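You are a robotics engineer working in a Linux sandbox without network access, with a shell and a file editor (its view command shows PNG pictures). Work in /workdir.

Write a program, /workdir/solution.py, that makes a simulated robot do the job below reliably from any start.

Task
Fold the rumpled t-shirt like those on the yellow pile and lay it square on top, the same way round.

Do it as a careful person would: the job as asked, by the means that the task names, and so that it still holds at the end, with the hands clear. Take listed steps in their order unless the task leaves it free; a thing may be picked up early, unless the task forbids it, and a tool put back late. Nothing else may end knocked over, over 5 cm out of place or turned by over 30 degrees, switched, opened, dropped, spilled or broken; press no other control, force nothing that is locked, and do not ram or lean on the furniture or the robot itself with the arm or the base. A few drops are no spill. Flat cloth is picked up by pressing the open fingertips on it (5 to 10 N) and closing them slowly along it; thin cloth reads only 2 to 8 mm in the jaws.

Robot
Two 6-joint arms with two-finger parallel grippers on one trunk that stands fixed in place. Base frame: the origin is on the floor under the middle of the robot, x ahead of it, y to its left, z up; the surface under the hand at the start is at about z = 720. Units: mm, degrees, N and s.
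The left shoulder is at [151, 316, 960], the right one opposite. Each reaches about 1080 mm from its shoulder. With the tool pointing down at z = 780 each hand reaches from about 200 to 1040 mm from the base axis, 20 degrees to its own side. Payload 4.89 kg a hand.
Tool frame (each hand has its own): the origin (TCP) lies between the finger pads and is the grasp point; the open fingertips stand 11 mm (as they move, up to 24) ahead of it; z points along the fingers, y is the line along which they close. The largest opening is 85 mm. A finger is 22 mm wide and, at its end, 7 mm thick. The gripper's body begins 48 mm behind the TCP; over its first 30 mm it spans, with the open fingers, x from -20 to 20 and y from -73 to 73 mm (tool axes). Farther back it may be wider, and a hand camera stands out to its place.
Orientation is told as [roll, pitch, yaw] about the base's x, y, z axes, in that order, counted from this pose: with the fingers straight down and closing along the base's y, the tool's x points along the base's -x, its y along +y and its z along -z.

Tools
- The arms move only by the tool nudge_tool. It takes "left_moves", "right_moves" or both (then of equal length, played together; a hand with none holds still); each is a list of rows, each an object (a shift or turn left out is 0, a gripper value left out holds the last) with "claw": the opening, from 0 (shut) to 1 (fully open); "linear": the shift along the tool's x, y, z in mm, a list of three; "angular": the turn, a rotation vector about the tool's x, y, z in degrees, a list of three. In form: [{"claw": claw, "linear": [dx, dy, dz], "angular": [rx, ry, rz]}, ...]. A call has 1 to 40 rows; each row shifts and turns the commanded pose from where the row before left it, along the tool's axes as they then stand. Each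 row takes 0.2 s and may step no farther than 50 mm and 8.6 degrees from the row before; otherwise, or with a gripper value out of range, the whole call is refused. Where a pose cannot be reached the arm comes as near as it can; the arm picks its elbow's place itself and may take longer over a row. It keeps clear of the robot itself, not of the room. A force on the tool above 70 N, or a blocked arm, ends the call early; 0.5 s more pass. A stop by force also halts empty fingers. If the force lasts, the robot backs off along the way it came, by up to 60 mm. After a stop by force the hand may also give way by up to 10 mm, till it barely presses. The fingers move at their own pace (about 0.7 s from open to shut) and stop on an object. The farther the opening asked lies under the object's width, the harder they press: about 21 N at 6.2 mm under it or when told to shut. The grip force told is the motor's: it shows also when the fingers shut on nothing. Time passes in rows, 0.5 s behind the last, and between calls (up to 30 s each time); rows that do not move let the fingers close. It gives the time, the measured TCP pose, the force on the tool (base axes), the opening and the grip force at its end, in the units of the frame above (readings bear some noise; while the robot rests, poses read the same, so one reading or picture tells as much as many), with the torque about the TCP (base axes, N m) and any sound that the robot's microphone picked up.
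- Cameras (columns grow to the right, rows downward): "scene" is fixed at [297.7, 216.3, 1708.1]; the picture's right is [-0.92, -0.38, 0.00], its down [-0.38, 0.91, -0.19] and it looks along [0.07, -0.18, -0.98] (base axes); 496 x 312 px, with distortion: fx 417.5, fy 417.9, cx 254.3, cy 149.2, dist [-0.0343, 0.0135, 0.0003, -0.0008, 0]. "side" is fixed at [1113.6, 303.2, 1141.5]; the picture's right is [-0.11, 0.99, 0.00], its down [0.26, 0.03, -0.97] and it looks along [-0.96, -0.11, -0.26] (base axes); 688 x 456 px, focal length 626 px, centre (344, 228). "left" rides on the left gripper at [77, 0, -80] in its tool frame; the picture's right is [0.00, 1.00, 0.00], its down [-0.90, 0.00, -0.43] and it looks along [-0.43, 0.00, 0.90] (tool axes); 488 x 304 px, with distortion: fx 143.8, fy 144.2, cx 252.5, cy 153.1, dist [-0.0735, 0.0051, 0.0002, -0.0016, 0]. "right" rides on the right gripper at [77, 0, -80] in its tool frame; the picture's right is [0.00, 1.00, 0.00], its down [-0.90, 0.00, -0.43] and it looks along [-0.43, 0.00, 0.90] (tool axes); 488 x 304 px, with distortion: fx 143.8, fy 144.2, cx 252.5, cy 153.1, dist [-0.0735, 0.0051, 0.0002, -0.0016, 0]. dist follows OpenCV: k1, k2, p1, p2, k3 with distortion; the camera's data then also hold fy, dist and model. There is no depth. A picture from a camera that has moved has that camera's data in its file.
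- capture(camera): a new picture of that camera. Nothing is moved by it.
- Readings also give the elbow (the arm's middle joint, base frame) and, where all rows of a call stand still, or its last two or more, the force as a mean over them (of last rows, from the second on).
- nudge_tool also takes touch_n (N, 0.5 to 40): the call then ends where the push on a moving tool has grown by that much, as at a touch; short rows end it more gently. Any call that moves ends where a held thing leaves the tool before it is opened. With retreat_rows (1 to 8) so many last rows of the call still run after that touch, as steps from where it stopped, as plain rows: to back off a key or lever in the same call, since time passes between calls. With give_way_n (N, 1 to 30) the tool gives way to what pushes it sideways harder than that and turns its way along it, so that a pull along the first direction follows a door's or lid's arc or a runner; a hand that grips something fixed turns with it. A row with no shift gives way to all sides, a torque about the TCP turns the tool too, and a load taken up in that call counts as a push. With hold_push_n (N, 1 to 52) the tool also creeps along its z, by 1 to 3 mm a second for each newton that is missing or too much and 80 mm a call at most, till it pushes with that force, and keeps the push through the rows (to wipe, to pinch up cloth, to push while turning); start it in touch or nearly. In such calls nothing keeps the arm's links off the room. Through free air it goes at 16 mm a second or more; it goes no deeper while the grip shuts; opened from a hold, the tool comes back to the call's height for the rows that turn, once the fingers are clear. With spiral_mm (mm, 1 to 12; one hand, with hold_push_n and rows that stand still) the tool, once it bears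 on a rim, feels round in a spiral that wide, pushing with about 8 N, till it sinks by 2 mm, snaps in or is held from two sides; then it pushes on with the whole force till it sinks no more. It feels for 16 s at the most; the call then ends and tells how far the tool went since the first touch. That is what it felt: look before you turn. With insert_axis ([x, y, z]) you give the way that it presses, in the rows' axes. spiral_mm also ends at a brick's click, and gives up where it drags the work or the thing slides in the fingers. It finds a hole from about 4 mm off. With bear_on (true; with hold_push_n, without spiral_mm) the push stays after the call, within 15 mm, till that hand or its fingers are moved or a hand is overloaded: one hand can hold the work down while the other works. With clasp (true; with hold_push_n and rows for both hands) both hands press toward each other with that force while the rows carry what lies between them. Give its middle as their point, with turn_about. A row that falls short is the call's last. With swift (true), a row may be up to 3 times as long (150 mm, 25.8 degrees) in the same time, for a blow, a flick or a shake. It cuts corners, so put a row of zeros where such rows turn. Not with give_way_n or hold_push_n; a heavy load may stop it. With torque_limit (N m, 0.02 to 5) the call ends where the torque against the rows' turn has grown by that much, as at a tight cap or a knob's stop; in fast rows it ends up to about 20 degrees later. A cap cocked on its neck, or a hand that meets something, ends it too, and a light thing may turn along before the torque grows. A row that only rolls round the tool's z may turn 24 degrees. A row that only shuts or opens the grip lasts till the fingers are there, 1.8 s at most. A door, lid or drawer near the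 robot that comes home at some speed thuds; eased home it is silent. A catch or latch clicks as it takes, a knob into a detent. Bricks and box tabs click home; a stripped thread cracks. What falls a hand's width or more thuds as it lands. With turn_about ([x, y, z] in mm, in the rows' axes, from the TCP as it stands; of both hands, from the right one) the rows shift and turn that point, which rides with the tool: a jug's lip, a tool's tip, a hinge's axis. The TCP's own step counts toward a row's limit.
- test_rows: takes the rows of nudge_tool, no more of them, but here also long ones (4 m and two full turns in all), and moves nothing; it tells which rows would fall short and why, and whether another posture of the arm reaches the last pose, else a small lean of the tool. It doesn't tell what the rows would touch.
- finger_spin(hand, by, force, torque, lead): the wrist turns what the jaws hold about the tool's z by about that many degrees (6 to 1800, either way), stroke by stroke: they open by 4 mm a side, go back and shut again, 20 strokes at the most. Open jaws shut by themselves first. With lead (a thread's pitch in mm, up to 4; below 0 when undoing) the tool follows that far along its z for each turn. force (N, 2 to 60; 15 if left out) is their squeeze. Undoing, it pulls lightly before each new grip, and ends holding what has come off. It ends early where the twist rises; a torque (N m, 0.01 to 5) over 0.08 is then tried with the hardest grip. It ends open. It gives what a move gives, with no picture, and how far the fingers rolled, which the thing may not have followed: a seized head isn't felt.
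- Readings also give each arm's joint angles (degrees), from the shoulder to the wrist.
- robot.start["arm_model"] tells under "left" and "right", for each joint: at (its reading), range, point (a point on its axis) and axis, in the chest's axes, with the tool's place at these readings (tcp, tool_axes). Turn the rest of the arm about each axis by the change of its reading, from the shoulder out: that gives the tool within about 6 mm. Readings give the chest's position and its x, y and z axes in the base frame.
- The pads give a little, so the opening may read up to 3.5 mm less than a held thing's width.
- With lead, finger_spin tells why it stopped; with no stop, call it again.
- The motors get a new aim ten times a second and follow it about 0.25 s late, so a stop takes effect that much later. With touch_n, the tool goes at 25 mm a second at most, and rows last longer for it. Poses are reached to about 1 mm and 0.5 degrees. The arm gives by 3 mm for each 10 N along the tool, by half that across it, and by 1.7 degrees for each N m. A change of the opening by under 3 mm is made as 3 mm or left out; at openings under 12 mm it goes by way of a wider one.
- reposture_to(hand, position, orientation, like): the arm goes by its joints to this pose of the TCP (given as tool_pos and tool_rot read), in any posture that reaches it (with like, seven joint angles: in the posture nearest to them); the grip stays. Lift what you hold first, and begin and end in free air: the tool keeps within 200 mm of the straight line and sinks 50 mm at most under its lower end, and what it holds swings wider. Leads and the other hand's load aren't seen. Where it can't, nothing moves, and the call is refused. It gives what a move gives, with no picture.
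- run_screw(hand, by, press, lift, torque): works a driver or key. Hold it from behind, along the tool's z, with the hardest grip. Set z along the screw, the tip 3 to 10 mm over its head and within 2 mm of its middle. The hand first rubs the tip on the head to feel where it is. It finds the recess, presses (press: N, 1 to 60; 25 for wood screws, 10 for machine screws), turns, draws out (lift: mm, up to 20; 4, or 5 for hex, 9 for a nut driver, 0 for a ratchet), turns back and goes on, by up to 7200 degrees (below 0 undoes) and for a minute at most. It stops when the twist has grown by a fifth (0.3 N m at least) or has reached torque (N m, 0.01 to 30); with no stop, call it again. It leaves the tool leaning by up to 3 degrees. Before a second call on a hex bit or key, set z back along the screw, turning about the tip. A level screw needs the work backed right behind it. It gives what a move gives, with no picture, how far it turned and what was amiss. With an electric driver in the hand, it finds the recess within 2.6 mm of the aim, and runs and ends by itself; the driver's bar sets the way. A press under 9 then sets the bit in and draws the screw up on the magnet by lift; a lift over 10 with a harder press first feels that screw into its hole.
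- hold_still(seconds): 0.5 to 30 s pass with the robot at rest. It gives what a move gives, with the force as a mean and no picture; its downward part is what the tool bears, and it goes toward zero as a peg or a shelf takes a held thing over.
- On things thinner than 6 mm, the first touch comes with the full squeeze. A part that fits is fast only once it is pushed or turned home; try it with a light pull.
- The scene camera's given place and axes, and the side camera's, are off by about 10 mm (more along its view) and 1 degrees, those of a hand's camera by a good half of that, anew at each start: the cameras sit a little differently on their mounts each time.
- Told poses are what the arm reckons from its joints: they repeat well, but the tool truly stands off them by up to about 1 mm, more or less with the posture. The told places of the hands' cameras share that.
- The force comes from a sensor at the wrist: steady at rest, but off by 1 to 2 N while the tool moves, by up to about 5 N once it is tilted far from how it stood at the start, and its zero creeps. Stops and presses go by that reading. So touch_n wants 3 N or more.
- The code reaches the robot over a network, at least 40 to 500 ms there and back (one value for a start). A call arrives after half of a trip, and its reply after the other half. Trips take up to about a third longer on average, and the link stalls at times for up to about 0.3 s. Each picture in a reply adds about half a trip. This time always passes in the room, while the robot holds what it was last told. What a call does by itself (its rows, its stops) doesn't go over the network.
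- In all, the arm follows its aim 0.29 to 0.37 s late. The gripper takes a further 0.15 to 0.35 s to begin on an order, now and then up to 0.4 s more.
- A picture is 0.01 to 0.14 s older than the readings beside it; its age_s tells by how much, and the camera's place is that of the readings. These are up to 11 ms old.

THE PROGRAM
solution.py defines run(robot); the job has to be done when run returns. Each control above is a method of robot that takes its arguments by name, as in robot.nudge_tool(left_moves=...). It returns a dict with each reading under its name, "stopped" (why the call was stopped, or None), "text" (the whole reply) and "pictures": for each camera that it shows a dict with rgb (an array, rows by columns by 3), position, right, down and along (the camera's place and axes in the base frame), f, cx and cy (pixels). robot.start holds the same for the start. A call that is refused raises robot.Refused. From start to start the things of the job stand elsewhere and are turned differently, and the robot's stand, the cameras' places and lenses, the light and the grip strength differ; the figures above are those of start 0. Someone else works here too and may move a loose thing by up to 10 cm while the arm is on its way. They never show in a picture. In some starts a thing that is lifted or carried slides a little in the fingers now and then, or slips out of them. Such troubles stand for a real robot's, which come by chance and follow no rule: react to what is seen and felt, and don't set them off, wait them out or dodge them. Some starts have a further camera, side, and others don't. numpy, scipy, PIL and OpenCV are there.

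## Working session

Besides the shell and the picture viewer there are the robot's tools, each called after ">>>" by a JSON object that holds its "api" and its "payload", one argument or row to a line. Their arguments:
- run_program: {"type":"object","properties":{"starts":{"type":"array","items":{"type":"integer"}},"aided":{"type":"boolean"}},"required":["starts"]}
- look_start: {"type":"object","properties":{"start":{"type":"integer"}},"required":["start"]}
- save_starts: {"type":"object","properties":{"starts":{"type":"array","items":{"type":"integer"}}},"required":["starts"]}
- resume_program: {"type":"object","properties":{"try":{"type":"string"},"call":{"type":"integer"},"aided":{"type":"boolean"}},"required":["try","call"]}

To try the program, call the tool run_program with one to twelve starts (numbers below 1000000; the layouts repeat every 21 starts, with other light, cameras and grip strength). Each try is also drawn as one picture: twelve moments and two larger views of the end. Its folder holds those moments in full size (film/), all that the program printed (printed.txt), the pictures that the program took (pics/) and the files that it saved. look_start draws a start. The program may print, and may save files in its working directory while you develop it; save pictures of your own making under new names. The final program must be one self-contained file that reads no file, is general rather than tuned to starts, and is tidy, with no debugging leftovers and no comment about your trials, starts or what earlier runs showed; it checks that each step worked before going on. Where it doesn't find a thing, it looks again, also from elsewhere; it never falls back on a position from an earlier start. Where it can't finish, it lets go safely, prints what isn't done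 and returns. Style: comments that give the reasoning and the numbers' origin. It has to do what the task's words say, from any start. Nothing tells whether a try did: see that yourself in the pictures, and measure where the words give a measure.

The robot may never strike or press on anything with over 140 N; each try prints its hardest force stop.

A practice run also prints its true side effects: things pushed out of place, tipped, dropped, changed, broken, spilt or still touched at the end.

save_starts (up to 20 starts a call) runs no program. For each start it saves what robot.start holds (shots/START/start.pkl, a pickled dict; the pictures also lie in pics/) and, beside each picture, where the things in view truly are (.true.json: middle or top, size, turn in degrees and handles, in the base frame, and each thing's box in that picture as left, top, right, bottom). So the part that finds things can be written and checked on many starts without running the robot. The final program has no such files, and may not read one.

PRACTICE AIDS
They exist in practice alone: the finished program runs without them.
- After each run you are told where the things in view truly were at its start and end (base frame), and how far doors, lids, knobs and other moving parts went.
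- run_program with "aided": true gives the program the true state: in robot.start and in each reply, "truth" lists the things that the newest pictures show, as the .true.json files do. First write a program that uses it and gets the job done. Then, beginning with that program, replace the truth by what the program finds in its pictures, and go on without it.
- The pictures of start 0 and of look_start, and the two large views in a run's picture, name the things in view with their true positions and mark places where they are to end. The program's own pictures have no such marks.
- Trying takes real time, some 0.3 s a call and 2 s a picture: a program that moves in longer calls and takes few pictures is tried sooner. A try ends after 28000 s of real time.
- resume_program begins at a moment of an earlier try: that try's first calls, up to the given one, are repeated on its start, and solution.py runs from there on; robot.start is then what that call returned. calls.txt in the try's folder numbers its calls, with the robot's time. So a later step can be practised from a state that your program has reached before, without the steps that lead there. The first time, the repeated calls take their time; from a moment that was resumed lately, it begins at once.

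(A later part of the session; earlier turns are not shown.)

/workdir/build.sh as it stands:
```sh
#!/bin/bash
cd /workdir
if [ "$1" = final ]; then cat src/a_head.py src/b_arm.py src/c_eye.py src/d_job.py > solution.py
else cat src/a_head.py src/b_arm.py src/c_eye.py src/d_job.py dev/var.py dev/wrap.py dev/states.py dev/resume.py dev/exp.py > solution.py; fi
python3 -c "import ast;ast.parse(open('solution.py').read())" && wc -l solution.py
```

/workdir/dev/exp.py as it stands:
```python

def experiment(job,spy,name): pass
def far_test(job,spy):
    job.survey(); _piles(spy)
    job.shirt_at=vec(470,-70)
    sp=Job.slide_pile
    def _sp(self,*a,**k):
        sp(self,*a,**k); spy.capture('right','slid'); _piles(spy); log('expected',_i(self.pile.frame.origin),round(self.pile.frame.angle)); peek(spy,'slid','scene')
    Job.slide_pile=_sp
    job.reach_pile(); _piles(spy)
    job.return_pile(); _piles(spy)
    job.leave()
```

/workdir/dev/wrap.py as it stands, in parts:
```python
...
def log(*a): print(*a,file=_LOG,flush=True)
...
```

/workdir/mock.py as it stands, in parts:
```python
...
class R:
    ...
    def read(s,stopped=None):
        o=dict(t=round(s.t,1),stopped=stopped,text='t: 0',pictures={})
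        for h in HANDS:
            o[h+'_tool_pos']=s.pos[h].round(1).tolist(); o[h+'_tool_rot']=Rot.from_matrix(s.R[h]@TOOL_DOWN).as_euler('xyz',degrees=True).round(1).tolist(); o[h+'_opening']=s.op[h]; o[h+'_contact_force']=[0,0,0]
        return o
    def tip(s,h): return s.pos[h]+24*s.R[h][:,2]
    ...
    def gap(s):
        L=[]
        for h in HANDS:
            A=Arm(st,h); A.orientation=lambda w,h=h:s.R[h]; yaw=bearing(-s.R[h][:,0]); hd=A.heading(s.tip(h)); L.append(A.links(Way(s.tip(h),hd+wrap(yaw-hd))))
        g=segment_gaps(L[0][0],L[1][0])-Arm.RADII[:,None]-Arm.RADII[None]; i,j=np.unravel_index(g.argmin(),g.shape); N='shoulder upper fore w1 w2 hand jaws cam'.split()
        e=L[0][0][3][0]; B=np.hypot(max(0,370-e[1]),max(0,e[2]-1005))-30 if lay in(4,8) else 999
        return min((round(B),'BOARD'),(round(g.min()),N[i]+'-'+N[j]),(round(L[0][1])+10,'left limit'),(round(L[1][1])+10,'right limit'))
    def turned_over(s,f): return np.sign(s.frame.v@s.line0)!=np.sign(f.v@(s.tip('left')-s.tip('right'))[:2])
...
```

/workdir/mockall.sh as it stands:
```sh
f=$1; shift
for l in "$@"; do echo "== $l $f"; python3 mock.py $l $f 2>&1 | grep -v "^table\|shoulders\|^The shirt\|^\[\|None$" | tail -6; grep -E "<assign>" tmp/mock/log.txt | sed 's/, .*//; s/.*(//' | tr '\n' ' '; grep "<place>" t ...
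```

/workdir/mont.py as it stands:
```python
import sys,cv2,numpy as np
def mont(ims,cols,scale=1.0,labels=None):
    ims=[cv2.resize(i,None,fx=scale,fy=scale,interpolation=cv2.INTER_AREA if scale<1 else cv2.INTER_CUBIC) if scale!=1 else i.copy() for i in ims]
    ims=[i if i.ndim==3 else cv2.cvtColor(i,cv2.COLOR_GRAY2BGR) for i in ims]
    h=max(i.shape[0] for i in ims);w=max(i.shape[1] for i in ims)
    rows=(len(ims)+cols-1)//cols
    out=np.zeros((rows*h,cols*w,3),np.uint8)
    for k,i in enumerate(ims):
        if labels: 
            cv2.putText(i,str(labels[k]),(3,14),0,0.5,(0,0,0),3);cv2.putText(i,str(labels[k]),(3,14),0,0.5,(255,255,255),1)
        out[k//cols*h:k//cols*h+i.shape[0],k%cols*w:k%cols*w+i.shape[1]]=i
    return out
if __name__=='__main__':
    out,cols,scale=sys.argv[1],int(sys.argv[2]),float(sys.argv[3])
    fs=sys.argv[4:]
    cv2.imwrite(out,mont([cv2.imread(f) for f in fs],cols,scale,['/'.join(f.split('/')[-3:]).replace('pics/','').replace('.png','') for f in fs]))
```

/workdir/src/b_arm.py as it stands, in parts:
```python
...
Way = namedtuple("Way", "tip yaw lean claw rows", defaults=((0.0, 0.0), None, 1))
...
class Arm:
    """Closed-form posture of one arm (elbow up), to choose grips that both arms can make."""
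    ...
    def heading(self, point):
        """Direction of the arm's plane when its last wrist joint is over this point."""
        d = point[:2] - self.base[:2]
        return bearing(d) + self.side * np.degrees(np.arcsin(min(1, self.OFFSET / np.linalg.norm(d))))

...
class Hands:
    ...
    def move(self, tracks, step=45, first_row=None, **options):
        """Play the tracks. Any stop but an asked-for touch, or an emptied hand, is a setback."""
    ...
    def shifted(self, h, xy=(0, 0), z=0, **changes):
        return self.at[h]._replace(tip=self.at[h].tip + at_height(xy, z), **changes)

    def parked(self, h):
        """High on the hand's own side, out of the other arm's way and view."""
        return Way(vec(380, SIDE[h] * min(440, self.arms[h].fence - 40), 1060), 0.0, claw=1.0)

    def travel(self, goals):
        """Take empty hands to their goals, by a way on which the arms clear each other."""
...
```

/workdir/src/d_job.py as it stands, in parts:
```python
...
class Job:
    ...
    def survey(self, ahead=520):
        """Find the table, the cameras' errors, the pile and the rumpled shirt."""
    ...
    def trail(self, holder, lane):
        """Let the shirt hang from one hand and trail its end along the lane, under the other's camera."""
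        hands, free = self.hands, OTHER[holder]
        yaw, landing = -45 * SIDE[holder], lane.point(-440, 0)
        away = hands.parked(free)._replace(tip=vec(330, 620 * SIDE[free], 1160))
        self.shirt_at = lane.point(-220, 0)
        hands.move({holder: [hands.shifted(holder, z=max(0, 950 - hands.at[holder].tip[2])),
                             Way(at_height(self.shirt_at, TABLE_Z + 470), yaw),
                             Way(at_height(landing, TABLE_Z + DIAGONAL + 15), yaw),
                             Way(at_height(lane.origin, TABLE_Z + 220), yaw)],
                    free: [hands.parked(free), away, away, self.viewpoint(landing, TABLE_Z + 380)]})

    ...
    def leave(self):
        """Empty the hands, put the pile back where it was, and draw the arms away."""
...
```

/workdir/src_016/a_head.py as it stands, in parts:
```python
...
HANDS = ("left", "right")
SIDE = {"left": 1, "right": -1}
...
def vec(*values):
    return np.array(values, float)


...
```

>>> {"api": "run_program", "payload": {
  "starts": [105,121,122,109,113,130,134,108,124,110,125,117],
  "aided": true
}}

```text
start 105: the program ran to its end; ended at 280 s after 104 calls; force stops 0; side effects: none; picture: runs/019_start105/film.png
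truly, at the start (base frame, mm): tour t-shirt middle [374.0, 290.0, 757.0], its own corners (two of the hem, then the upper outer ends) [[342.0, 212.0, 722.0], [350.0, 305.0, 722.0], [476.0, 278.0, 721.0], [286.0, 255.0, 721.0]], the middle of its top edge [464.0, 356.0, 727.0], 17% lying open
truly, at the end (base frame, mm): tour t-shirt middle [358.0, -324.0, 795.0], its own corners (two of the hem, then the upper outer ends) [[443.0, -253.0, 794.0], [485.0, -364.0, 788.0], [394.0, -287.0, 794.0], [359.0, -318.0, 787.0]], the middle of its top edge [489.0, -296.0, 781.0], 28% lying open; folded tour t-shirt middle [370.0, -327.0, 772.0], turned -76.0 degrees; folded tour t-shirt middle [370.0, -322.0, 751.0], turned -75.0 degrees; folded tour t-shirt middle [377.0, -326.0, 730.0], turned -77.0 degrees
273 None [32.0, 0.76, 0.69, 18.97, -1.59, 4.0, 10.52, 9.23, 8.73, -2.08]
The shirt lies folded on the pile.

start 121: the program ran to its end; ended at 284 s after 107 calls; force stops 0; side effects: none; picture: runs/019_start121/film.png
truly, at the start (base frame, mm): tour t-shirt middle [397.0, 214.0, 757.0], its own corners (two of the hem, then the upper outer ends) [[374.0, 132.0, 722.0], [372.0, 225.0, 722.0], [500.0, 213.0, 721.0], [314.0, 169.0, 721.0]], the middle of its top edge [479.0, 289.0, 727.0], 17% lying open
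truly, at the end (base frame, mm): tour t-shirt middle [331.0, -432.0, 794.0], its own corners (two of the hem, then the upper outer ends) [[451.0, -356.0, 789.0], [425.0, -483.0, 792.0], [307.0, -473.0, 791.0], [359.0, -465.0, 790.0]], the middle of its top edge [466.0, -452.0, 781.0], 30% lying open; folded tour t-shirt middle [345.0, -425.0, 772.0], turned -95.0 degrees; folded tour t-shirt middle [342.0, -428.0, 751.0], turned -94.0 degrees; folded tour t-shirt middle [348.0, -436.0, 730.0], turned -96.0 degrees
278 None [28.0, 0.88, 0.8, 15.54, -19.18, 2.0, 9.12, 12.29, 2.84, 13.2]
The shirt lies folded on the pile.

start 122: the program ran to its end; ended at 350 s after 115 calls; force stops 0; side effects: none; picture: runs/019_start122/film.png
truly, at the start (base frame, mm): tour t-shirt middle [373.0, 196.0, 757.0], its own corners (two of the hem, then the upper outer ends) [[383.0, 111.0, 722.0], [346.0, 196.0, 722.0], [469.0, 234.0, 721.0], [313.0, 123.0, 721.0]], the middle of its top edge [421.0, 296.0, 727.0], 17% lying open
truly, at the end (base frame, mm): tour t-shirt middle [371.0, -357.0, 796.0], its own corners (two of the hem, then the upper outer ends) [[495.0, -302.0, 789.0], [463.0, -412.0, 796.0], [389.0, -345.0, 797.0], [385.0, -405.0, 791.0]], the middle of its top edge [498.0, -365.0, 784.0], 27% lying open; folded tour t-shirt middle [384.0, -359.0, 772.0], turned -94.0 degrees; folded tour t-shirt middle [381.0, -361.0, 751.0], turned -93.0 degrees; folded tour t-shirt middle [387.0, -369.0, 730.0], turned -96.0 degrees
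342 None [36.0, 0.89, 0.73, 14.88, 2.62, 2.0, 4.94, 10.91, 9.22, -1.47]
The shirt lies folded on the pile.

start 109: the program ran to its end; ended at 189 s after 79 calls; force stops 0; side effects: pressed on df leaflet with the arm or base; picture: runs/019_start109/film.png
truly, at the start (base frame, mm): tour t-shirt middle [527.0, -144.0, 757.0], its own corners (two of the hem, then the upper outer ends) [[612.0, -136.0, 722.0], [526.0, -172.0, 722.0], [491.0, -48.0, 721.0], [599.0, -206.0, 721.0]], the middle of its top edge [428.0, -95.0, 727.0], 17% lying open
truly, at the end (base frame, mm): tour t-shirt middle [522.0, -130.0, 741.0], its own corners (two of the hem, then the upper outer ends) [[621.0, -83.0, 721.0], [523.0, -49.0, 721.0], [453.0, -98.0, 721.0], [491.0, -52.0, 728.0]], the middle of its top edge [424.0, -250.0, 722.0], 26% lying open
Not done: stopped in row 15 (left hand): the arm was blocked (upper arm on something outside); the commanded pose is now the measured one

start 113: the program ran to its end; ended at 177 s after 73 calls; force stops 0; side effects: pressed on df leaflet with the arm or base; picture: runs/019_start113/film.png
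truly, at the start (base frame, mm): tour t-shirt middle [467.0, -234.0, 757.0], its own corners (two of the hem, then the upper outer ends) [[548.0, -261.0, 722.0], [455.0, -259.0, 722.0], [472.0, -132.0, 721.0], [508.0, -319.0, 721.0]], the middle of its top edge [396.0, -149.0, 727.0], 17% lying open
truly, at the end (base frame, mm): tour t-shirt middle [519.0, -118.0, 745.0], its own corners (two of the hem, then the upper outer ends) [[591.0, -124.0, 721.0], [539.0, -84.0, 721.0], [510.0, -61.0, 739.0], [511.0, -65.0, 733.0]], the middle of its top edge [386.0, -206.0, 727.0], 22% lying open
Not done: stopped in row 16 (left hand): the arm was blocked (upper arm on something outside); the commanded pose is now the measured one

start 130: the program ran to its end; ended at 174 s after 73 calls; force stops 0; side effects: pressed on df leaflet with the arm or base; picture: runs/019_start130/film.png
truly, at the start (base frame, mm): tour t-shirt middle [527.0, -144.0, 757.0], its own corners (two of the hem, then the upper outer ends) [[612.0, -136.0, 722.0], [526.0, -172.0, 722.0], [491.0, -48.0, 721.0], [599.0, -206.0, 721.0]], the middle of its top edge [428.0, -95.0, 727.0], 17% lying open
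truly, at the end (base frame, mm): tour t-shirt middle [522.0, -104.0, 745.0], its own corners (two of the hem, then the upper outer ends) [[592.0, -82.0, 722.0], [557.0, -69.0, 721.0], [522.0, -99.0, 745.0], [555.0, -88.0, 732.0]], the middle of its top edge [387.0, -226.0, 722.0], 24% lying open
Not done: stopped in row 16 (left hand): the arm was blocked (upper arm on something outside); the commanded pose is now the measured one

start 134: the program ran to its end; ended at 185 s after 73 calls; force stops 0; side effects: pressed on df leaflet with the arm or base; picture: runs/019_start134/film.png
truly, at the start (base frame, mm): tour t-shirt middle [467.0, -234.0, 757.0], its own corners (two of the hem, then the upper outer ends) [[548.0, -261.0, 722.0], [455.0, -259.0, 722.0], [472.0, -132.0, 721.0], [508.0, -319.0, 721.0]], the middle of its top edge [396.0, -149.0, 727.0], 17% lying open
truly, at the end (base frame, mm): tour t-shirt middle [524.0, -78.0, 749.0], its own corners (two of the hem, then the upper outer ends) [[590.0, -94.0, 721.0], [543.0, -58.0, 721.0], [505.0, -37.0, 729.0], [517.0, -73.0, 734.0]], the middle of its top edge [395.0, -146.0, 722.0], 21% lying open
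Not done: stopped in row 16 (left hand): the arm was blocked (upper arm on something outside); the commanded pose is now the measured one

start 108: the program ran to its end; ended at 408 s after 143 calls; force stops 0; side effects: none; picture: runs/019_start108/film.png
truly, at the start (base frame, mm): tour t-shirt middle [361.0, 186.0, 757.0], its own corners (two of the hem, then the upper outer ends) [[363.0, 101.0, 722.0], [333.0, 190.0, 722.0], [459.0, 216.0, 721.0], [295.0, 119.0, 721.0]], the middle of its top edge [417.0, 282.0, 727.0], 17% lying open
truly, at the end (base frame, mm): tour t-shirt middle [436.0, -404.0, 795.0], its own corners (two of the hem, then the upper outer ends) [[528.0, -345.0, 796.0], [559.0, -425.0, 788.0], [457.0, -374.0, 801.0], [474.0, -391.0, 787.0]], the middle of its top edge [560.0, -369.0, 783.0], 28% lying open; folded tour t-shirt middle [448.0, -402.0, 772.0], turned -72.0 degrees; folded tour t-shirt middle [447.0, -400.0, 751.0], turned -71.0 degrees; folded tour t-shirt middle [455.0, -401.0, 730.0], turned -74.0 degrees
401 None [34.0, 0.92, 0.73, 10.81, -5.25, 0.0, 7.29, 10.08, 1.22, 5.33]
The shirt lies folded on the pile.

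start 124: the program ran to its end; ended at 482 s after 150 calls; force stops 0; side effects: none; picture: runs/019_start124/film.png
truly, at the start (base frame, mm): tour t-shirt middle [478.0, 193.0, 757.0], its own corners (two of the hem, then the upper outer ends) [[491.0, 109.0, 722.0], [450.0, 193.0, 722.0], [572.0, 235.0, 721.0], [421.0, 118.0, 721.0]], the middle of its top edge [521.0, 296.0, 727.0], 17% lying open
truly, at the end (base frame, mm): tour t-shirt middle [436.0, -380.0, 796.0], its own corners (two of the hem, then the upper outer ends) [[531.0, -327.0, 793.0], [559.0, -452.0, 785.0], [495.0, -347.0, 791.0], [464.0, -416.0, 791.0]], the middle of its top edge [558.0, -352.0, 781.0], 27% lying open; folded tour t-shirt middle [441.0, -379.0, 772.0], turned -82.0 degrees; folded tour t-shirt middle [441.0, -373.0, 751.0], turned -81.0 degrees; folded tour t-shirt middle [449.0, -378.0, 730.0], turned -84.0 degrees
470 None [32.0, 0.87, 0.71, 20.85, -5.67, 8.0, 12.8, 5.75, -0.76, 3.33]
The shirt lies folded on the pile.

start 110: the program ran to its end; ended at 437 s after 155 calls; force stops 0; side effects: none; picture: runs/019_start110/film.png
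truly, at the start (base frame, mm): tour t-shirt middle [449.0, 206.0, 757.0], its own corners (two of the hem, then the upper outer ends) [[416.0, 127.0, 722.0], [426.0, 220.0, 722.0], [551.0, 192.0, 721.0], [361.0, 171.0, 721.0]], the middle of its top edge [540.0, 270.0, 727.0], 17% lying open
truly, at the end (base frame, mm): tour t-shirt middle [524.0, -384.0, 795.0], its own corners (two of the hem, then the upper outer ends) [[636.0, -391.0, 791.0], [586.0, -485.0, 793.0], [578.0, -390.0, 792.0], [534.0, -439.0, 797.0]], the middle of its top edge [632.0, -455.0, 769.0], 28% lying open; folded tour t-shirt middle [525.0, -384.0, 772.0], turned -121.0 degrees; folded tour t-shirt middle [523.0, -379.0, 751.0], turned -120.0 degrees; folded tour t-shirt middle [525.0, -387.0, 730.0], turned -123.0 degrees
430 None [34.0, 0.97, 0.8, 29.02, -9.48, -2.0, 10.73, 2.57, 2.37, 0.31]
The shirt lies folded on the pile.

start 125: the program ran to its end; ended at 433 s after 144 calls; force stops 0; side effects: none; picture: runs/019_start125/film.png
truly, at the start (base frame, mm): tour t-shirt middle [479.0, 194.0, 757.0], its own corners (two of the hem, then the upper outer ends) [[445.0, 116.0, 722.0], [456.0, 208.0, 722.0], [581.0, 178.0, 721.0], [391.0, 161.0, 721.0]], the middle of its top edge [571.0, 256.0, 727.0], 17% lying open
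truly, at the end (base frame, mm): tour t-shirt middle [559.0, -368.0, 794.0], its own corners (two of the hem, then the upper outer ends) [[655.0, -292.0, 787.0], [678.0, -412.0, 793.0], [584.0, -338.0, 797.0], [575.0, -298.0, 803.0]], the middle of its top edge [689.0, -363.0, 779.0], 29% lying open; folded tour t-shirt middle [563.0, -372.0, 772.0], turned -81.0 degrees; folded tour t-shirt middle [563.0, -367.0, 751.0], turned -80.0 degrees; folded tour t-shirt middle [570.0, -371.0, 730.0], turned -82.0 degrees
425 None [28.0, 0.86, 0.71, 25.03, -7.2, 0.0, 14.24, 2.9, 8.64, 2.07]
The shirt lies folded on the pile.

start 117: the program ran to its end; ended at 289 s after 104 calls; force stops 0; side effects: none; picture: runs/019_start117/film.png
truly, at the start (base frame, mm): tour t-shirt middle [394.0, 192.0, 757.0], its own corners (two of the hem, then the upper outer ends) [[373.0, 109.0, 722.0], [368.0, 202.0, 722.0], [497.0, 193.0, 721.0], [312.0, 145.0, 721.0]], the middle of its top edge [474.0, 268.0, 727.0], 17% lying open
truly, at the end (base frame, mm): tour t-shirt middle [440.0, -313.0, 795.0], its own corners (two of the hem, then the upper outer ends) [[563.0, -254.0, 785.0], [544.0, -367.0, 794.0], [495.0, -304.0, 802.0], [499.0, -277.0, 790.0]], the middle of its top edge [564.0, -313.0, 780.0], 28% lying open; folded tour t-shirt middle [441.0, -314.0, 772.0], turned -93.0 degrees; folded tour t-shirt middle [438.0, -316.0, 751.0], turned -92.0 degrees; folded tour t-shirt middle [444.0, -323.0, 730.0], turned -95.0 degrees
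282 None [32.0, 0.95, 0.71, 22.84, -1.25, 6.0, 11.91, 2.66, 7.79, -1.33]
The shirt lies folded on the pile.
```

```bash
cd /workdir; sed -n '/<survey>/,$p' runs/019_start109/log.txt | cut -c1-230 | head -70; cat runs/019_start109/printed.txt | tail -5
```

```text
  <survey> (np.float64(-0.1), '[311,-371,1396,332]', {'left': [-0.2, 0.3, -0.1, -1.0, -0.6, -0.6], 'right': [0.2, -0.7, 0.2, 3.8, 4.3, -3.9]}, 'pile', '[1076,-78]', np.float64(81.2), 231, 211, np.float64(776.0))
#17 view_over.travel.move[19] t=33.6 w=51  l:[380,262,1083][0,0,0] o85.3 F[-1,0,0] r:[602,-145,1136][0,10,0] o85.3 F[-1,0,-1]
#18 LOOK right flatten [[612,-136,722],[526,-172,722],[491,-48,721],[599,-206,721],[428,-95,727]] 0.17 856.0
  <hem> None
  <hem_corners> None
  <sleeves> None
  <assign> (282, {'right': ('[429,-99,724]', -25, '[429,-99,724]')})
#19 pinch.travel.move[8] t=36.5 w=56  r:[429,-100,849][0,0,-25] o44.1 F[0,0,0]
#20 take.pinch.move[3] t=37.9 w=61  r:[429,-99,747][0,0,-25] o44.1 F[1,0,0]
#21 take_tip.take.pinch[8] t=46.3 w=143  r:[429,-99,746][0,0,-26] o6.1 F[0,-1,7]
  <place> ('[715,-70]', 0)
  <place> ('[540,-305]', -90)
#22 stretch_out.trail.move[35] t=50.0 w=192 stopped in row 15 (left hand): the arm was blocked (upper ar l:[344,513,1156][0,0,0] o85.3 F[0,0,0] r:[508,-89,1144][0,0,25] o5.2 F[0,0,-1]
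    !! ['the left upper arm leant on something, up to 149 N', 'hardest press of base, trunk or arm so far: 108 N']
  <move> SETBACK stopped in row 15 (left hand): the arm was blocked (upper arm on something outside); the commanded pose is now the measured one
  <stretch_out> SETBACK stopped in row 15 (left hand): the arm was blocked (upper arm on something outside); the commanded pose is now the measured one
  <flatten> SETBACK stopped in row 15 (left hand): the arm was blocked (upper arm on something outside); the commanded pose is now the measured one
#23 work.recover[1] t=52.0 w=206 stopped in row 1 (left hand): the arm was blocked (upper arm l:[344,513,1155][0,0,0] o42.3 F[0,0,0]
    !! ['the left upper arm leant on something, up to 83 N', 'hardest press of base, trunk or arm so far: 108 N']
#24 recover.back_off.move[2] t=53.2 w=217  l:[344,513,1205][0,0,0] o42.3 F[0,0,0] r:[508,-88,1195][0,0,26] o5.2 F[0,0,-1]
    !! ['the left upper arm leant on something, up to 72 N', 'hardest press of base, trunk or arm so far: 108 N']
  <place> ('[715,-70]', 0)
  <place> ('[540,-305]', -90)
#25 stretch_out.trail.move[36] t=57.2 w=260 stopped in row 16 (left hand): the arm was blocked (upper ar l:[346,514,1155][0,0,0] o85.3 F[0,0,0] r:[531,-85,1208][0,0,39] o0.0 F[0,0,-1]
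    !! ['the left upper arm leant on something, up to 116 N', 'hardest press of base, trunk or arm so far: 108 N']
  <move> SETBACK stopped in row 16 (left hand): the arm was blocked (upper arm on something outside); the commanded pose is now the measured one
  <stretch_out> SETBACK stopped in row 16 (left hand): the arm was blocked (upper arm on something outside); the commanded pose is now the measured one
  <flatten> SETBACK stopped in row 16 (left hand): the arm was blocked (upper arm on something outside); the commanded pose is now the measured one
#26 work.recover[1] t=57.9 w=267 stopped in row 1 (left hand): the arm was blocked (upper arm l:[346,514,1155][0,0,0] o73.1 F[0,0,0] r:[531,-86,1209][0,0,39] o23.2 F[0,0,0]
    !! ['the left upper arm leant on something, up to 75 N', 'hardest press of base, trunk or arm so far: 108 N']
#27 recover.back_off.move[2] t=59.2 w=270  l:[346,514,1204][0,0,0] o42.9 F[0,0,0] r:[531,-84,1257][0,0,39] o42.9 F[0,0,0]
    !! ['the left upper arm leant on something, up to 49 N', 'hardest press of base, trunk or arm so far: 108 N']
#28 view_over.travel.move[7] t=61.4 w=273  l:[378,261,1085][0,0,0] o85.3 F[0,0,0] r:[612,-84,1139][0,10,0] o85.3 F[-1,1,-1]
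    !! ['hardest press of base, trunk or arm so far: 108 N']
#29 LOOK right flatten [[571,-162,722],[478,-85,721],[446,-51,721],[469,-81,731],[393,-113,722]] 0.2 821.0
#30 view_over.travel.move[2] t=63.2 w=276  l:[381,262,1083][0,0,0] o85.3 F[0,0,0] r:[559,-84,1138][0,10,0] o85.3 F[-1,1,-1]
    !! ['hardest press of base, trunk or arm so far: 108 N']
#31 LOOK right flatten [[571,-162,722],[478,-85,721],[446,-51,721],[469,-81,731],[393,-113,722]] 0.2 821.0
  <hem> None
  <hem_corners> None
  <sleeves> None
  <assign> (286, {'right': ('[378,-122,724]', 19, '[378,-122,724]')})
#32 pinch.travel.move[8] t=66.0 w=281  r:[378,-121,847][0,0,18] o44.4 F[0,0,0]
    !! ['hardest press of base, trunk or arm so far: 108 N']
#33 take.pinch.move[3] t=67.5 w=288  r:[378,-121,748][0,0,19] o44.4 F[0,0,0]
    !! ['hardest press of base, trunk or arm so far: 108 N']
#34 take_tip.take.pinch[8] t=75.9 w=368  r:[378,-122,744][0,0,19] o7.2 F[-2,-1,9]
    !! ['hardest press of base, trunk or arm so far: 108 N']
  <place> ('[715,-70]', 0)
  <place> ('[540,-305]', -90)
#35 stretch_out.trail.move[35] t=79.7 w=404 stopped in row 15 (left hand): the arm was blocked (upper ar l:[344,513,1155][0,0,-1] o85.3 F[0,0,0] r:[495,-96,1144][0,0,38] o6.7 F[0,0,-1]
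    !! ['the left upper arm leant on something, up to 154 N', 'hardest press of base, trunk or arm so far: 114 N']
  <move> SETBACK stopped in row 15 (left hand): the arm was blocked (upper arm on something outside); the commanded pose is now the measured one
  <stretch_out> SETBACK stopped in row 15 (left hand): the arm was blocked (upper arm on something outside); the commanded pose is now the measured one
  <flatten> SETBACK stopped in row 15 (left hand): the arm was blocked (upper arm on something outside); the commanded pose is now the measured one
#36 work.recover[1] t=81.3 w=415 stopped in row 1 (left hand): the arm was blocked (upper arm l:[345,513,1155][0,0,-1] o42.3 F[0,0,0]
    !! ['the left upper arm leant on something, up to 82 N', 'hardest press of base, trunk or arm so far: 114 N']
#37 recover.back_off.move[2] t=82.6 w=422  l:[345,513,1204][0,0,-1] o42.3 F[0,0,0] r:[495,-95,1194][0,0,38] o6.7 F[-1,0,-1]
    !! ['the left upper arm leant on something, up to 76 N', 'hardest press of base, trunk or arm so far: 114 N']
  <place> ('[715,-70]', 0)
  <place> ('[540,-305]', -90)
#38 stretch_out.trail.move[36] t=86.6 w=443 stopped in row 16 (left hand): the arm was blocked (upper ar l:[344,512,1156][0,0,0] o85.3 F[0,0,0] r:[527,-89,1209][0,0,43] o6.7 F[0,0,-2]
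    !! ['the left upper arm leant on something, up to 139 N', 'hardest press of base, trunk or arm so far: 114 N']
  <move> SETBACK stopped in row 16 (left hand): the arm was blocked (upper arm on something outside); the commanded pose is now the measured one
  <stretch_out> SETBACK stopped in row 16 (left hand): the arm was blocked (upper arm on something outside); the commanded pose is now the measured one
  <flatten> SETBACK stopped in row 16 (left hand): the arm was blocked (upper arm on something outside); the commanded pose is now the measured one
#39 work.recover[1] t=87.8 w=448 stopped in row 1 (left hand): the arm was blocked (upper arm l:[344,511,1155][0,0,0] o42.3 F[0,0,0]
    !! ['the left upper arm leant on something, up to 76 N', 'hardest press of base, trunk or arm so far: 114 N']
#40 recover.back_off.move[2] t=89.1 w=455  l:[345,512,1205][0,0,0] o42.3 F[0,0,0] r:[527,-88,1258][0,0,43] o6.7 F[0,0,-1]
    !! ['the left upper arm leant on something, up to 73 N', 'hardest press of base, trunk or arm so far: 114 N']
Not done: stopped in row 15 (left hand): the arm was blocked (upper arm on something outside); the commanded pose is now the measured one
```

View /workdir/runs/019_start109/film.png

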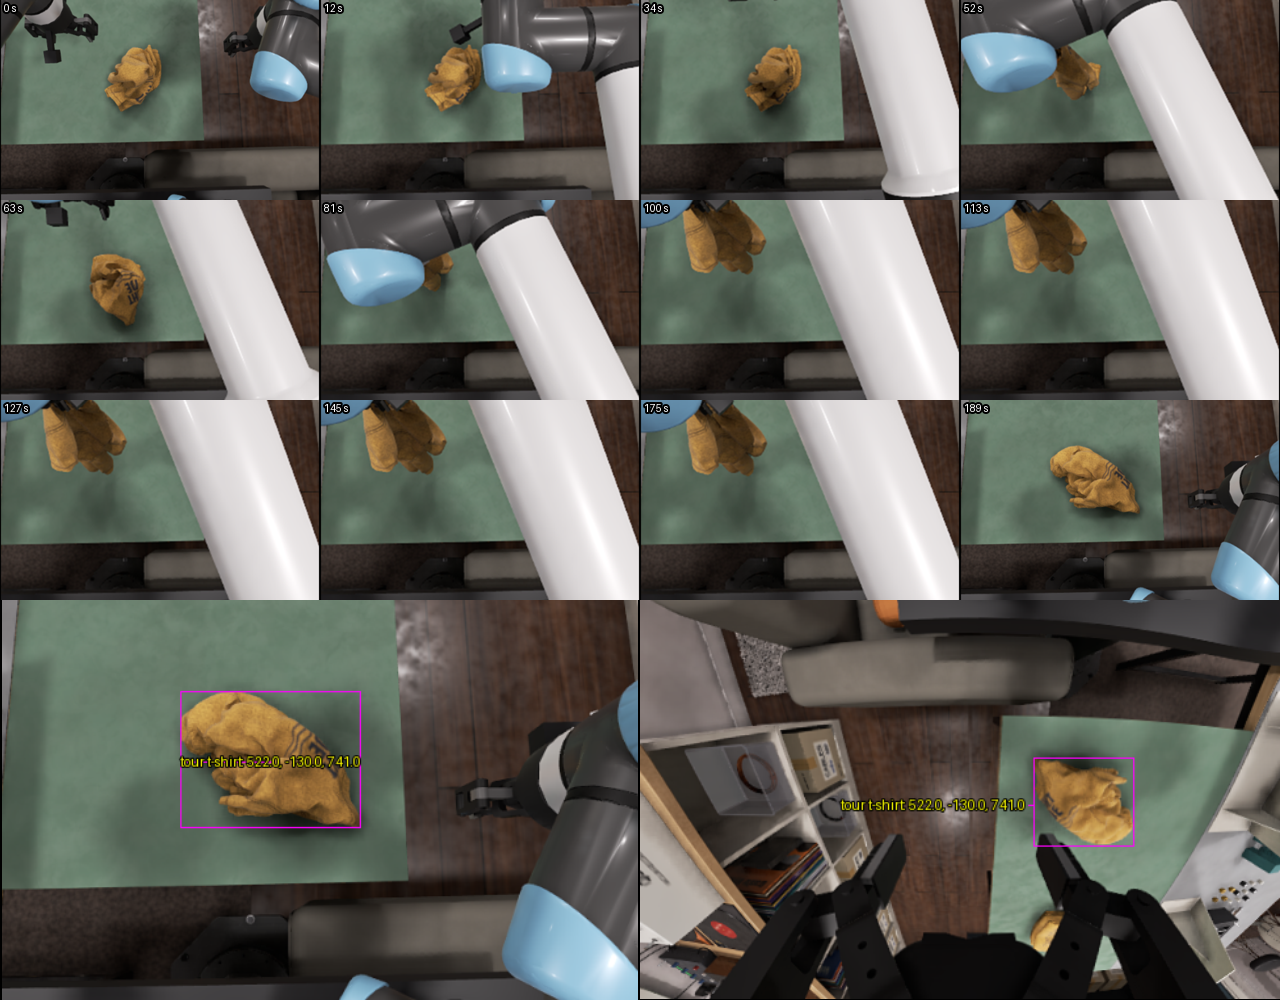

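```bash
cd /workdir; python3 - <<'E'
p='src/d_job.py'; s=open(p).read()
def rep(a,b):
    global s
    assert s.count(a)==1,(s.count(a),a); s=s.replace(a,b)
rep('''        away = hands.parked(free)._replace(tip=vec(330, 620 * SIDE[free], 1160))
''','''        # Swinging far out over the fence would bring the shoulder against it.
        away = hands.parked(free)._replace(tip=vec(330, SIDE[free] * min(620, hands.arms[free].fence + 70), 1160))
''')
open(p,'w').write(s)
p='mock.py'; s=open(p).read()
rep("        return min((round(B),'BOARD'),","        B=min(B,3*(28-Arm(st,'left').heading(s.tip('left')))) if lay in(4,8) else B\n        return min((round(B),'BOARD'),")
open(p,'w').write(s)
E
./build.sh; bash mockall.sh 0 4 8;  grep -h "stopped\|!!" runs/01[569]*/log.txt runs/009*/log.txt | sed 's/.*w=[0-9]* //; s/ [lr]:\[.*//; s/[0-9]\+/N/g' | sort | uniq -c | sort -rn | head -20; python3 sumlog.py runs/019_start{105,121,122,108,124,110,125,117} | cut -c1-250
```

```text
1608 solution.py
== 4 0
pile [851.  16.] 55
pile [781.  74.] 45
320 None [24.0, 1.0, 0.94, 0.11, 0.0, 0.0, 0.41, 0.41, -1.0, 1.83]
pile [971. -47.] 70
pile [1072.  -74.] 81
cpu 14.2 t 356
345 293 260 168 168 12 49 49 105 105 54 61 68 51  ([715,-70], 0) ([540,-305], -90) ([540,205], 90) ([725,-70], 0) ([581,147], 95) ([552,-274], -100) ([818,-70], 0)
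== 8 0
pile [782. -44.] 51
pile [762. -28.] 45
322 None [24.0, 0.99, 0.95, -0.02, 0.03, 0.0, 0.41, -1.0, 0.41, 0.41]
pile [957. -97.] 97
pile [989. -92.] 104
cpu 14.3 t 352
320 301 250 157 157 1 67 67 92 92 56 71 68 55  ([715,-90], 0) ([540,-335], -90) ([540,175], 90) ([715,-90], 0) ([571,137], 95) ([600,-278], -90) ([798,-80], 0)
    207     !! ['the left upper arm leant on something, up to N N', 'hardest press of base, trunk or arm so far: N N']
    125 stopped in row N (left hand): the force on the tool changed 
     85   <move> SETBACK stopped in row N (left hand): the arm was blocked (upper arm on something outside); the commanded pose is now the measured one
     83 stopped in row N (left hand): the arm was blocked (upper ar
     74 stopped in row N (right hand): the force on the tool changed
     60   <stretch_out> SETBACK stopped in row N (left hand): the arm was blocked (upper arm on something outside); the commanded pose is now the measured one
     60   <flatten> SETBACK stopped in row N (left hand): the arm was blocked (upper arm on something outside); the commanded pose is now the measured one
     29 stopped in row N (left hand): the arm was blocked (upper arm
      8 stopped in row N (left hand): the held thing left the tool; 
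      8   <move> SETBACK stopped in row N (left hand): the held thing left the tool; the commanded pose is now the measured one
      8   <flatten> SETBACK stopped in row N (left hand): the held thing left the tool; the commanded pose is now the measured one
      6   <stretch_out> SETBACK stopped in row N (left hand): the held thing left the tool; the commanded pose is now the measured one
      5   <move> SETBACK stopped in row N (right hand): the held thing left the tool; the commanded pose is now the measured one
      5     !! ['hardest press of base, trunk or arm so far: N N']
      4 stopped in row N (right hand): the held thing left the tool;
      4   <tauten> SETBACK stopped in row N (left hand): the held thing left the tool; the commanded pose is now the measured one
      4   <flatten> SETBACK stopped in row N (right hand): the held thing left the tool; the commanded pose is now the measured one
      3   <take> SETBACK stopped in row N (left hand): the force on the tool passed its limit at N N (the readings are from after the stop); the commanded pose is now the measured one
      3   <stretch_out> SETBACK stopped in row N (right hand): the held thing left the tool; the commanded pose is now the measured one
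      3   <pinch> SETBACK stopped in row N (left hand): the force on the tool passed its limit at N N (the readings are from after the stop); the commanded pose is now the measured one
105 ? take_trailing_end T491 take_trailing_end T531 HEM(-,dn)@105 T354 HEM(S,up)@134 T353 HEM(S,dn)@163 fold_side fold_in_half check_pile stack fault_on_pile scan END@279
121 ? take_trailing_end T426 take_trailing_end T528 SL T521 HEM(-,up)@140 T348 HEM(S,dn)@165 fold_side fold_in_half check_pile stack fault_on_pile scan END@283
122 ? take_trailing_end T457 take_trailing_end T505 take_trailing_end T544 HEM(-,dn)@154 T345 HEM(S,up)@193 T350 HEM(S,dn)@224 fold_side fold_in_half check_pile stack fault_on_pile scan END@349
108 ? take_trailing_end T427 take_trailing_end T438 take_trailing_end T482 take_trailing_end T525 take_trailing_end T564 SL T525 HEM(-,dn)@241 T346 HEM(S,up)@271 T345 HEM(S,dn)@302 fold_side fold_in_half check_pile stack fault_on_pile scan END@407
124 ? take_trailing_end T453 take_trailing_end T470 take_trailing_end T506 take_trailing_end T547 ? take_trailing_end T564 SL T525 HEM(-,dn)@276 T347 HEM(S,up)@314 T351 HEM(S,dn)@353 fold_side fold_in_half check_pile stack fault_on_pile scan END@481
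110 ? take_trailing_end T457 take_trailing_end T516 take_trailing_end T497 take_trailing_end T514 take_trailing_end T485 take_trailing_end T482 !81@230:no two far ends found take_trailing_end T565 SL T523 HEM(-,up)@304 T346 HEM(S,dn)@330 fold_side fo
125 ? take_trailing_end T416 take_trailing_end T497 take_trailing_end T479 take_trailing_end T496 take_trailing_end T564 SL T524 HEM(-,dn)@248 T352 HEM(S,dn)@285 T350 HEM(S,dn)@316 fold_side fold_in_half check_pile stack fault_on_pile scan END@432
117 ? take_trailing_end T449 take_trailing_end T530 HEM(-,dn)@113 T351 HEM(S,up)@142 T353 HEM(S,dn)@174 fold_side fold_in_half check_pile stack fault_on_pile scan END@288
```

```bash
cd /workdir; cat >> dev/exp.py <<'E'
def fence_test(job,spy):
    job.survey(); H=job.hands; f=H.arms['left'].fence
    H.travel({h:H.parked(h) for h in HANDS})
    P=[(330,f+70,1160,0),(608,205,984,0),(540,230,824,0),(540,230,730,0),(540,230,730,-90),(540,230,730,60),(315,225,1105,-90),(415,225,1025,-90),(715,225,730,-90),(715,270,730,-90),(745,270,800,-90),
       (380,f-40,1060,0),(400,200,824,0),(400,200,730,0),(350,250,730,0),(350,250,730,-90),(350,60,730,-90),(600,260,730,-45),(830,150,730,-90),(830,250,730,-90),(860,250,800,-90),(860,180,1200,-90),(380,f-40,1060,0)]
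    for x,y,z,yaw in P:
        try: H.move({'left':[Way(vec(x,y,z),yaw,claw=.4)]},step=25)
        except Setback as e: log('FAILED at',x,y,z,yaw); H.move({'left':[H.shifted('left',(0,-80),120)]})
    job.leave()
FRESH=fence_test
E
./build.sh
```

```text
1618 solution.py
```

>>> {"api": "run_program", "payload": {
  "starts": [4,8],
  "aided": true
}}

```text
start 4: the program ran to its end; ended at 100 s after 41 calls; force stops 0; side effects: none; picture: runs/020_start4/film.png
truly, at the start (base frame, mm): tour t-shirt middle [527.0, -144.0, 757.0], its own corners (two of the hem, then the upper outer ends) [[612.0, -136.0, 722.0], [526.0, -172.0, 722.0], [491.0, -48.0, 721.0], [599.0, -206.0, 721.0]], the middle of its top edge [428.0, -95.0, 727.0], 17% lying open
truly, at the end (base frame, mm): tour t-shirt middle [527.0, -144.0, 757.0], its own corners (two of the hem, then the upper outer ends) [[612.0, -136.0, 722.0], [526.0, -172.0, 722.0], [491.0, -48.0, 721.0], [599.0, -206.0, 721.0]], the middle of its top edge [428.0, -95.0, 727.0], 17% lying open

start 8: the program ran to its end; ended at 97 s after 41 calls; force stops 0; side effects: none; picture: runs/020_start8/film.png
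truly, at the start (base frame, mm): tour t-shirt middle [467.0, -234.0, 757.0], its own corners (two of the hem, then the upper outer ends) [[548.0, -261.0, 722.0], [455.0, -259.0, 722.0], [472.0, -132.0, 721.0], [508.0, -319.0, 721.0]], the middle of its top edge [396.0, -149.0, 727.0], 17% lying open
truly, at the end (base frame, mm): tour t-shirt middle [467.0, -234.0, 757.0], its own corners (two of the hem, then the upper outer ends) [[548.0, -261.0, 722.0], [455.0, -259.0, 722.0], [472.0, -132.0, 721.0], [508.0, -319.0, 721.0]], the middle of its top edge [396.0, -149.0, 727.0], 17% lying open
```

```bash
cd /workdir; sed -n '/<survey>/,$p' runs/020_start4/log.txt | cut -c1-150; python3 v.py tmp/a.png 4 1.2 p runs/019_start{105,121,122,108,124,110,125,117}/$(echo)look_*_fault_on_pile_right.pkl 2>&1 | tail -1; ls runs/019_start105 | tail -12
```

```text
  <survey> (np.float64(0.1), '[310,-372,1396,332]', {'left': [0.6, 0.1, 0.2, -1.6, -3.5, 0.4], 'right': [0.6, 0.2, -0.5, 6.6, 5.1, 1.0]}, 'pile', '[10
#17 fence_test.travel.move[19] t=34.9 w=29  l:[380,262,1084][0,0,0] o85.3 F[0,0,0] r:[380,-440,1081][0,0,0] o85.3 F[0,1,0]
#18 fence_test.move[7] t=37.0 w=30  l:[330,371,1185][0,0,0] o33.5 F[0,-1,0]
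#19 fence_test.move[15] t=40.7 w=32  l:[607,206,1006][0,0,0] o33.5 F[0,0,0]
#20 fence_test.move[7] t=42.9 w=33  l:[540,229,849][4,0,0] o33.5 F[0,0,0]
#21 fence_test.move[4] t=44.4 w=34  l:[540,222,752][20,0,0] o33.5 F[0,0,0]
#22 fence_test.move[12] t=47.5 w=36  l:[539,222,752][0,20,-90] o33.5 F[1,0,0]
#23 fence_test.move[19] t=52.0 w=39  l:[536,222,752][4,-22,51] o33.5 F[0,0,0]
#24 fence_test.move[19] t=56.5 w=41  l:[317,224,1130][0,0,-90] o33.5 F[0,0,-1]
#25 fence_test.move[6] t=58.4 w=43  l:[415,224,1047][-1,0,-90] o33.5 F[0,0,0]
#26 fence_test.move[17] t=62.5 w=46  l:[717,219,754][0,18,-90] o33.5 F[0,0,0]
#27 fence_test.move[2] t=63.7 w=48  l:[715,259,752][0,28,-90] o33.5 F[1,1,0]
#28 fence_test.move[4] t=65.2 w=49  l:[745,262,823][0,18,-90] o33.5 F[0,1,0]
#29 fence_test.move[18] t=69.5 w=52  l:[380,262,1084][0,0,0] o33.5 F[0,0,-1]
#30 fence_test.move[10] t=72.2 w=54  l:[398,200,848][0,0,0] o33.5 F[0,0,0]
#31 fence_test.move[4] t=73.7 w=56  l:[400,194,753][14,0,0] o33.5 F[0,0,0]
#32 fence_test.move[3] t=75.0 w=57  l:[350,240,752][26,0,0] o33.5 F[1,1,0]
#33 fence_test.move[12] t=78.1 w=60  l:[350,240,751][0,26,-90] o33.5 F[1,1,0]
#34 fence_test.move[8] t=80.5 w=62  l:[350,59,754][0,0,-90] o33.5 F[0,0,0]
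#35 fence_test.move[13] t=83.8 w=65  l:[607,252,751][6,29,-43] o33.5 F[0,1,0]
#36 fence_test.move[11] t=86.7 w=67  l:[830,150,753][0,0,-90] o33.5 F[0,0,0]
#37 fence_test.move[5] t=88.4 w=68  l:[830,241,752][0,22,-90] o33.5 F[0,0,0]
#38 fence_test.move[4] t=89.9 w=70  l:[859,244,824][0,12,-90] o33.5 F[0,0,0]
#39 fence_test.move[17] t=94.0 w=73  l:[853,183,1222][18,-5,-91] o33.5 F[0,0,0]
#40 fence_test.move[21] t=98.9 w=77  l:[380,262,1084][0,0,0] o33.5 F[-1,0,-1]
#41 leave.travel.move[1] t=100.5 w=78  l:[380,261,1084][0,0,0] o85.3 F[0,-1,-1] r:[380,-440,1084][0,0,0] o85.3 F[0,0,0]
look_071_fold_side_left.pkl
look_078_fold_in_half_left.pkl
look_085_check_pile_right.pkl
look_087_stack_left.pkl
look_095_fault_on_pile_right.pkl
look_097_fault_on_pile_right.pkl
look_099_scan_right.pkl
look_101_scan_right.pkl
look_103_scan_right.pkl
pics
printed.txt
solution.py
```

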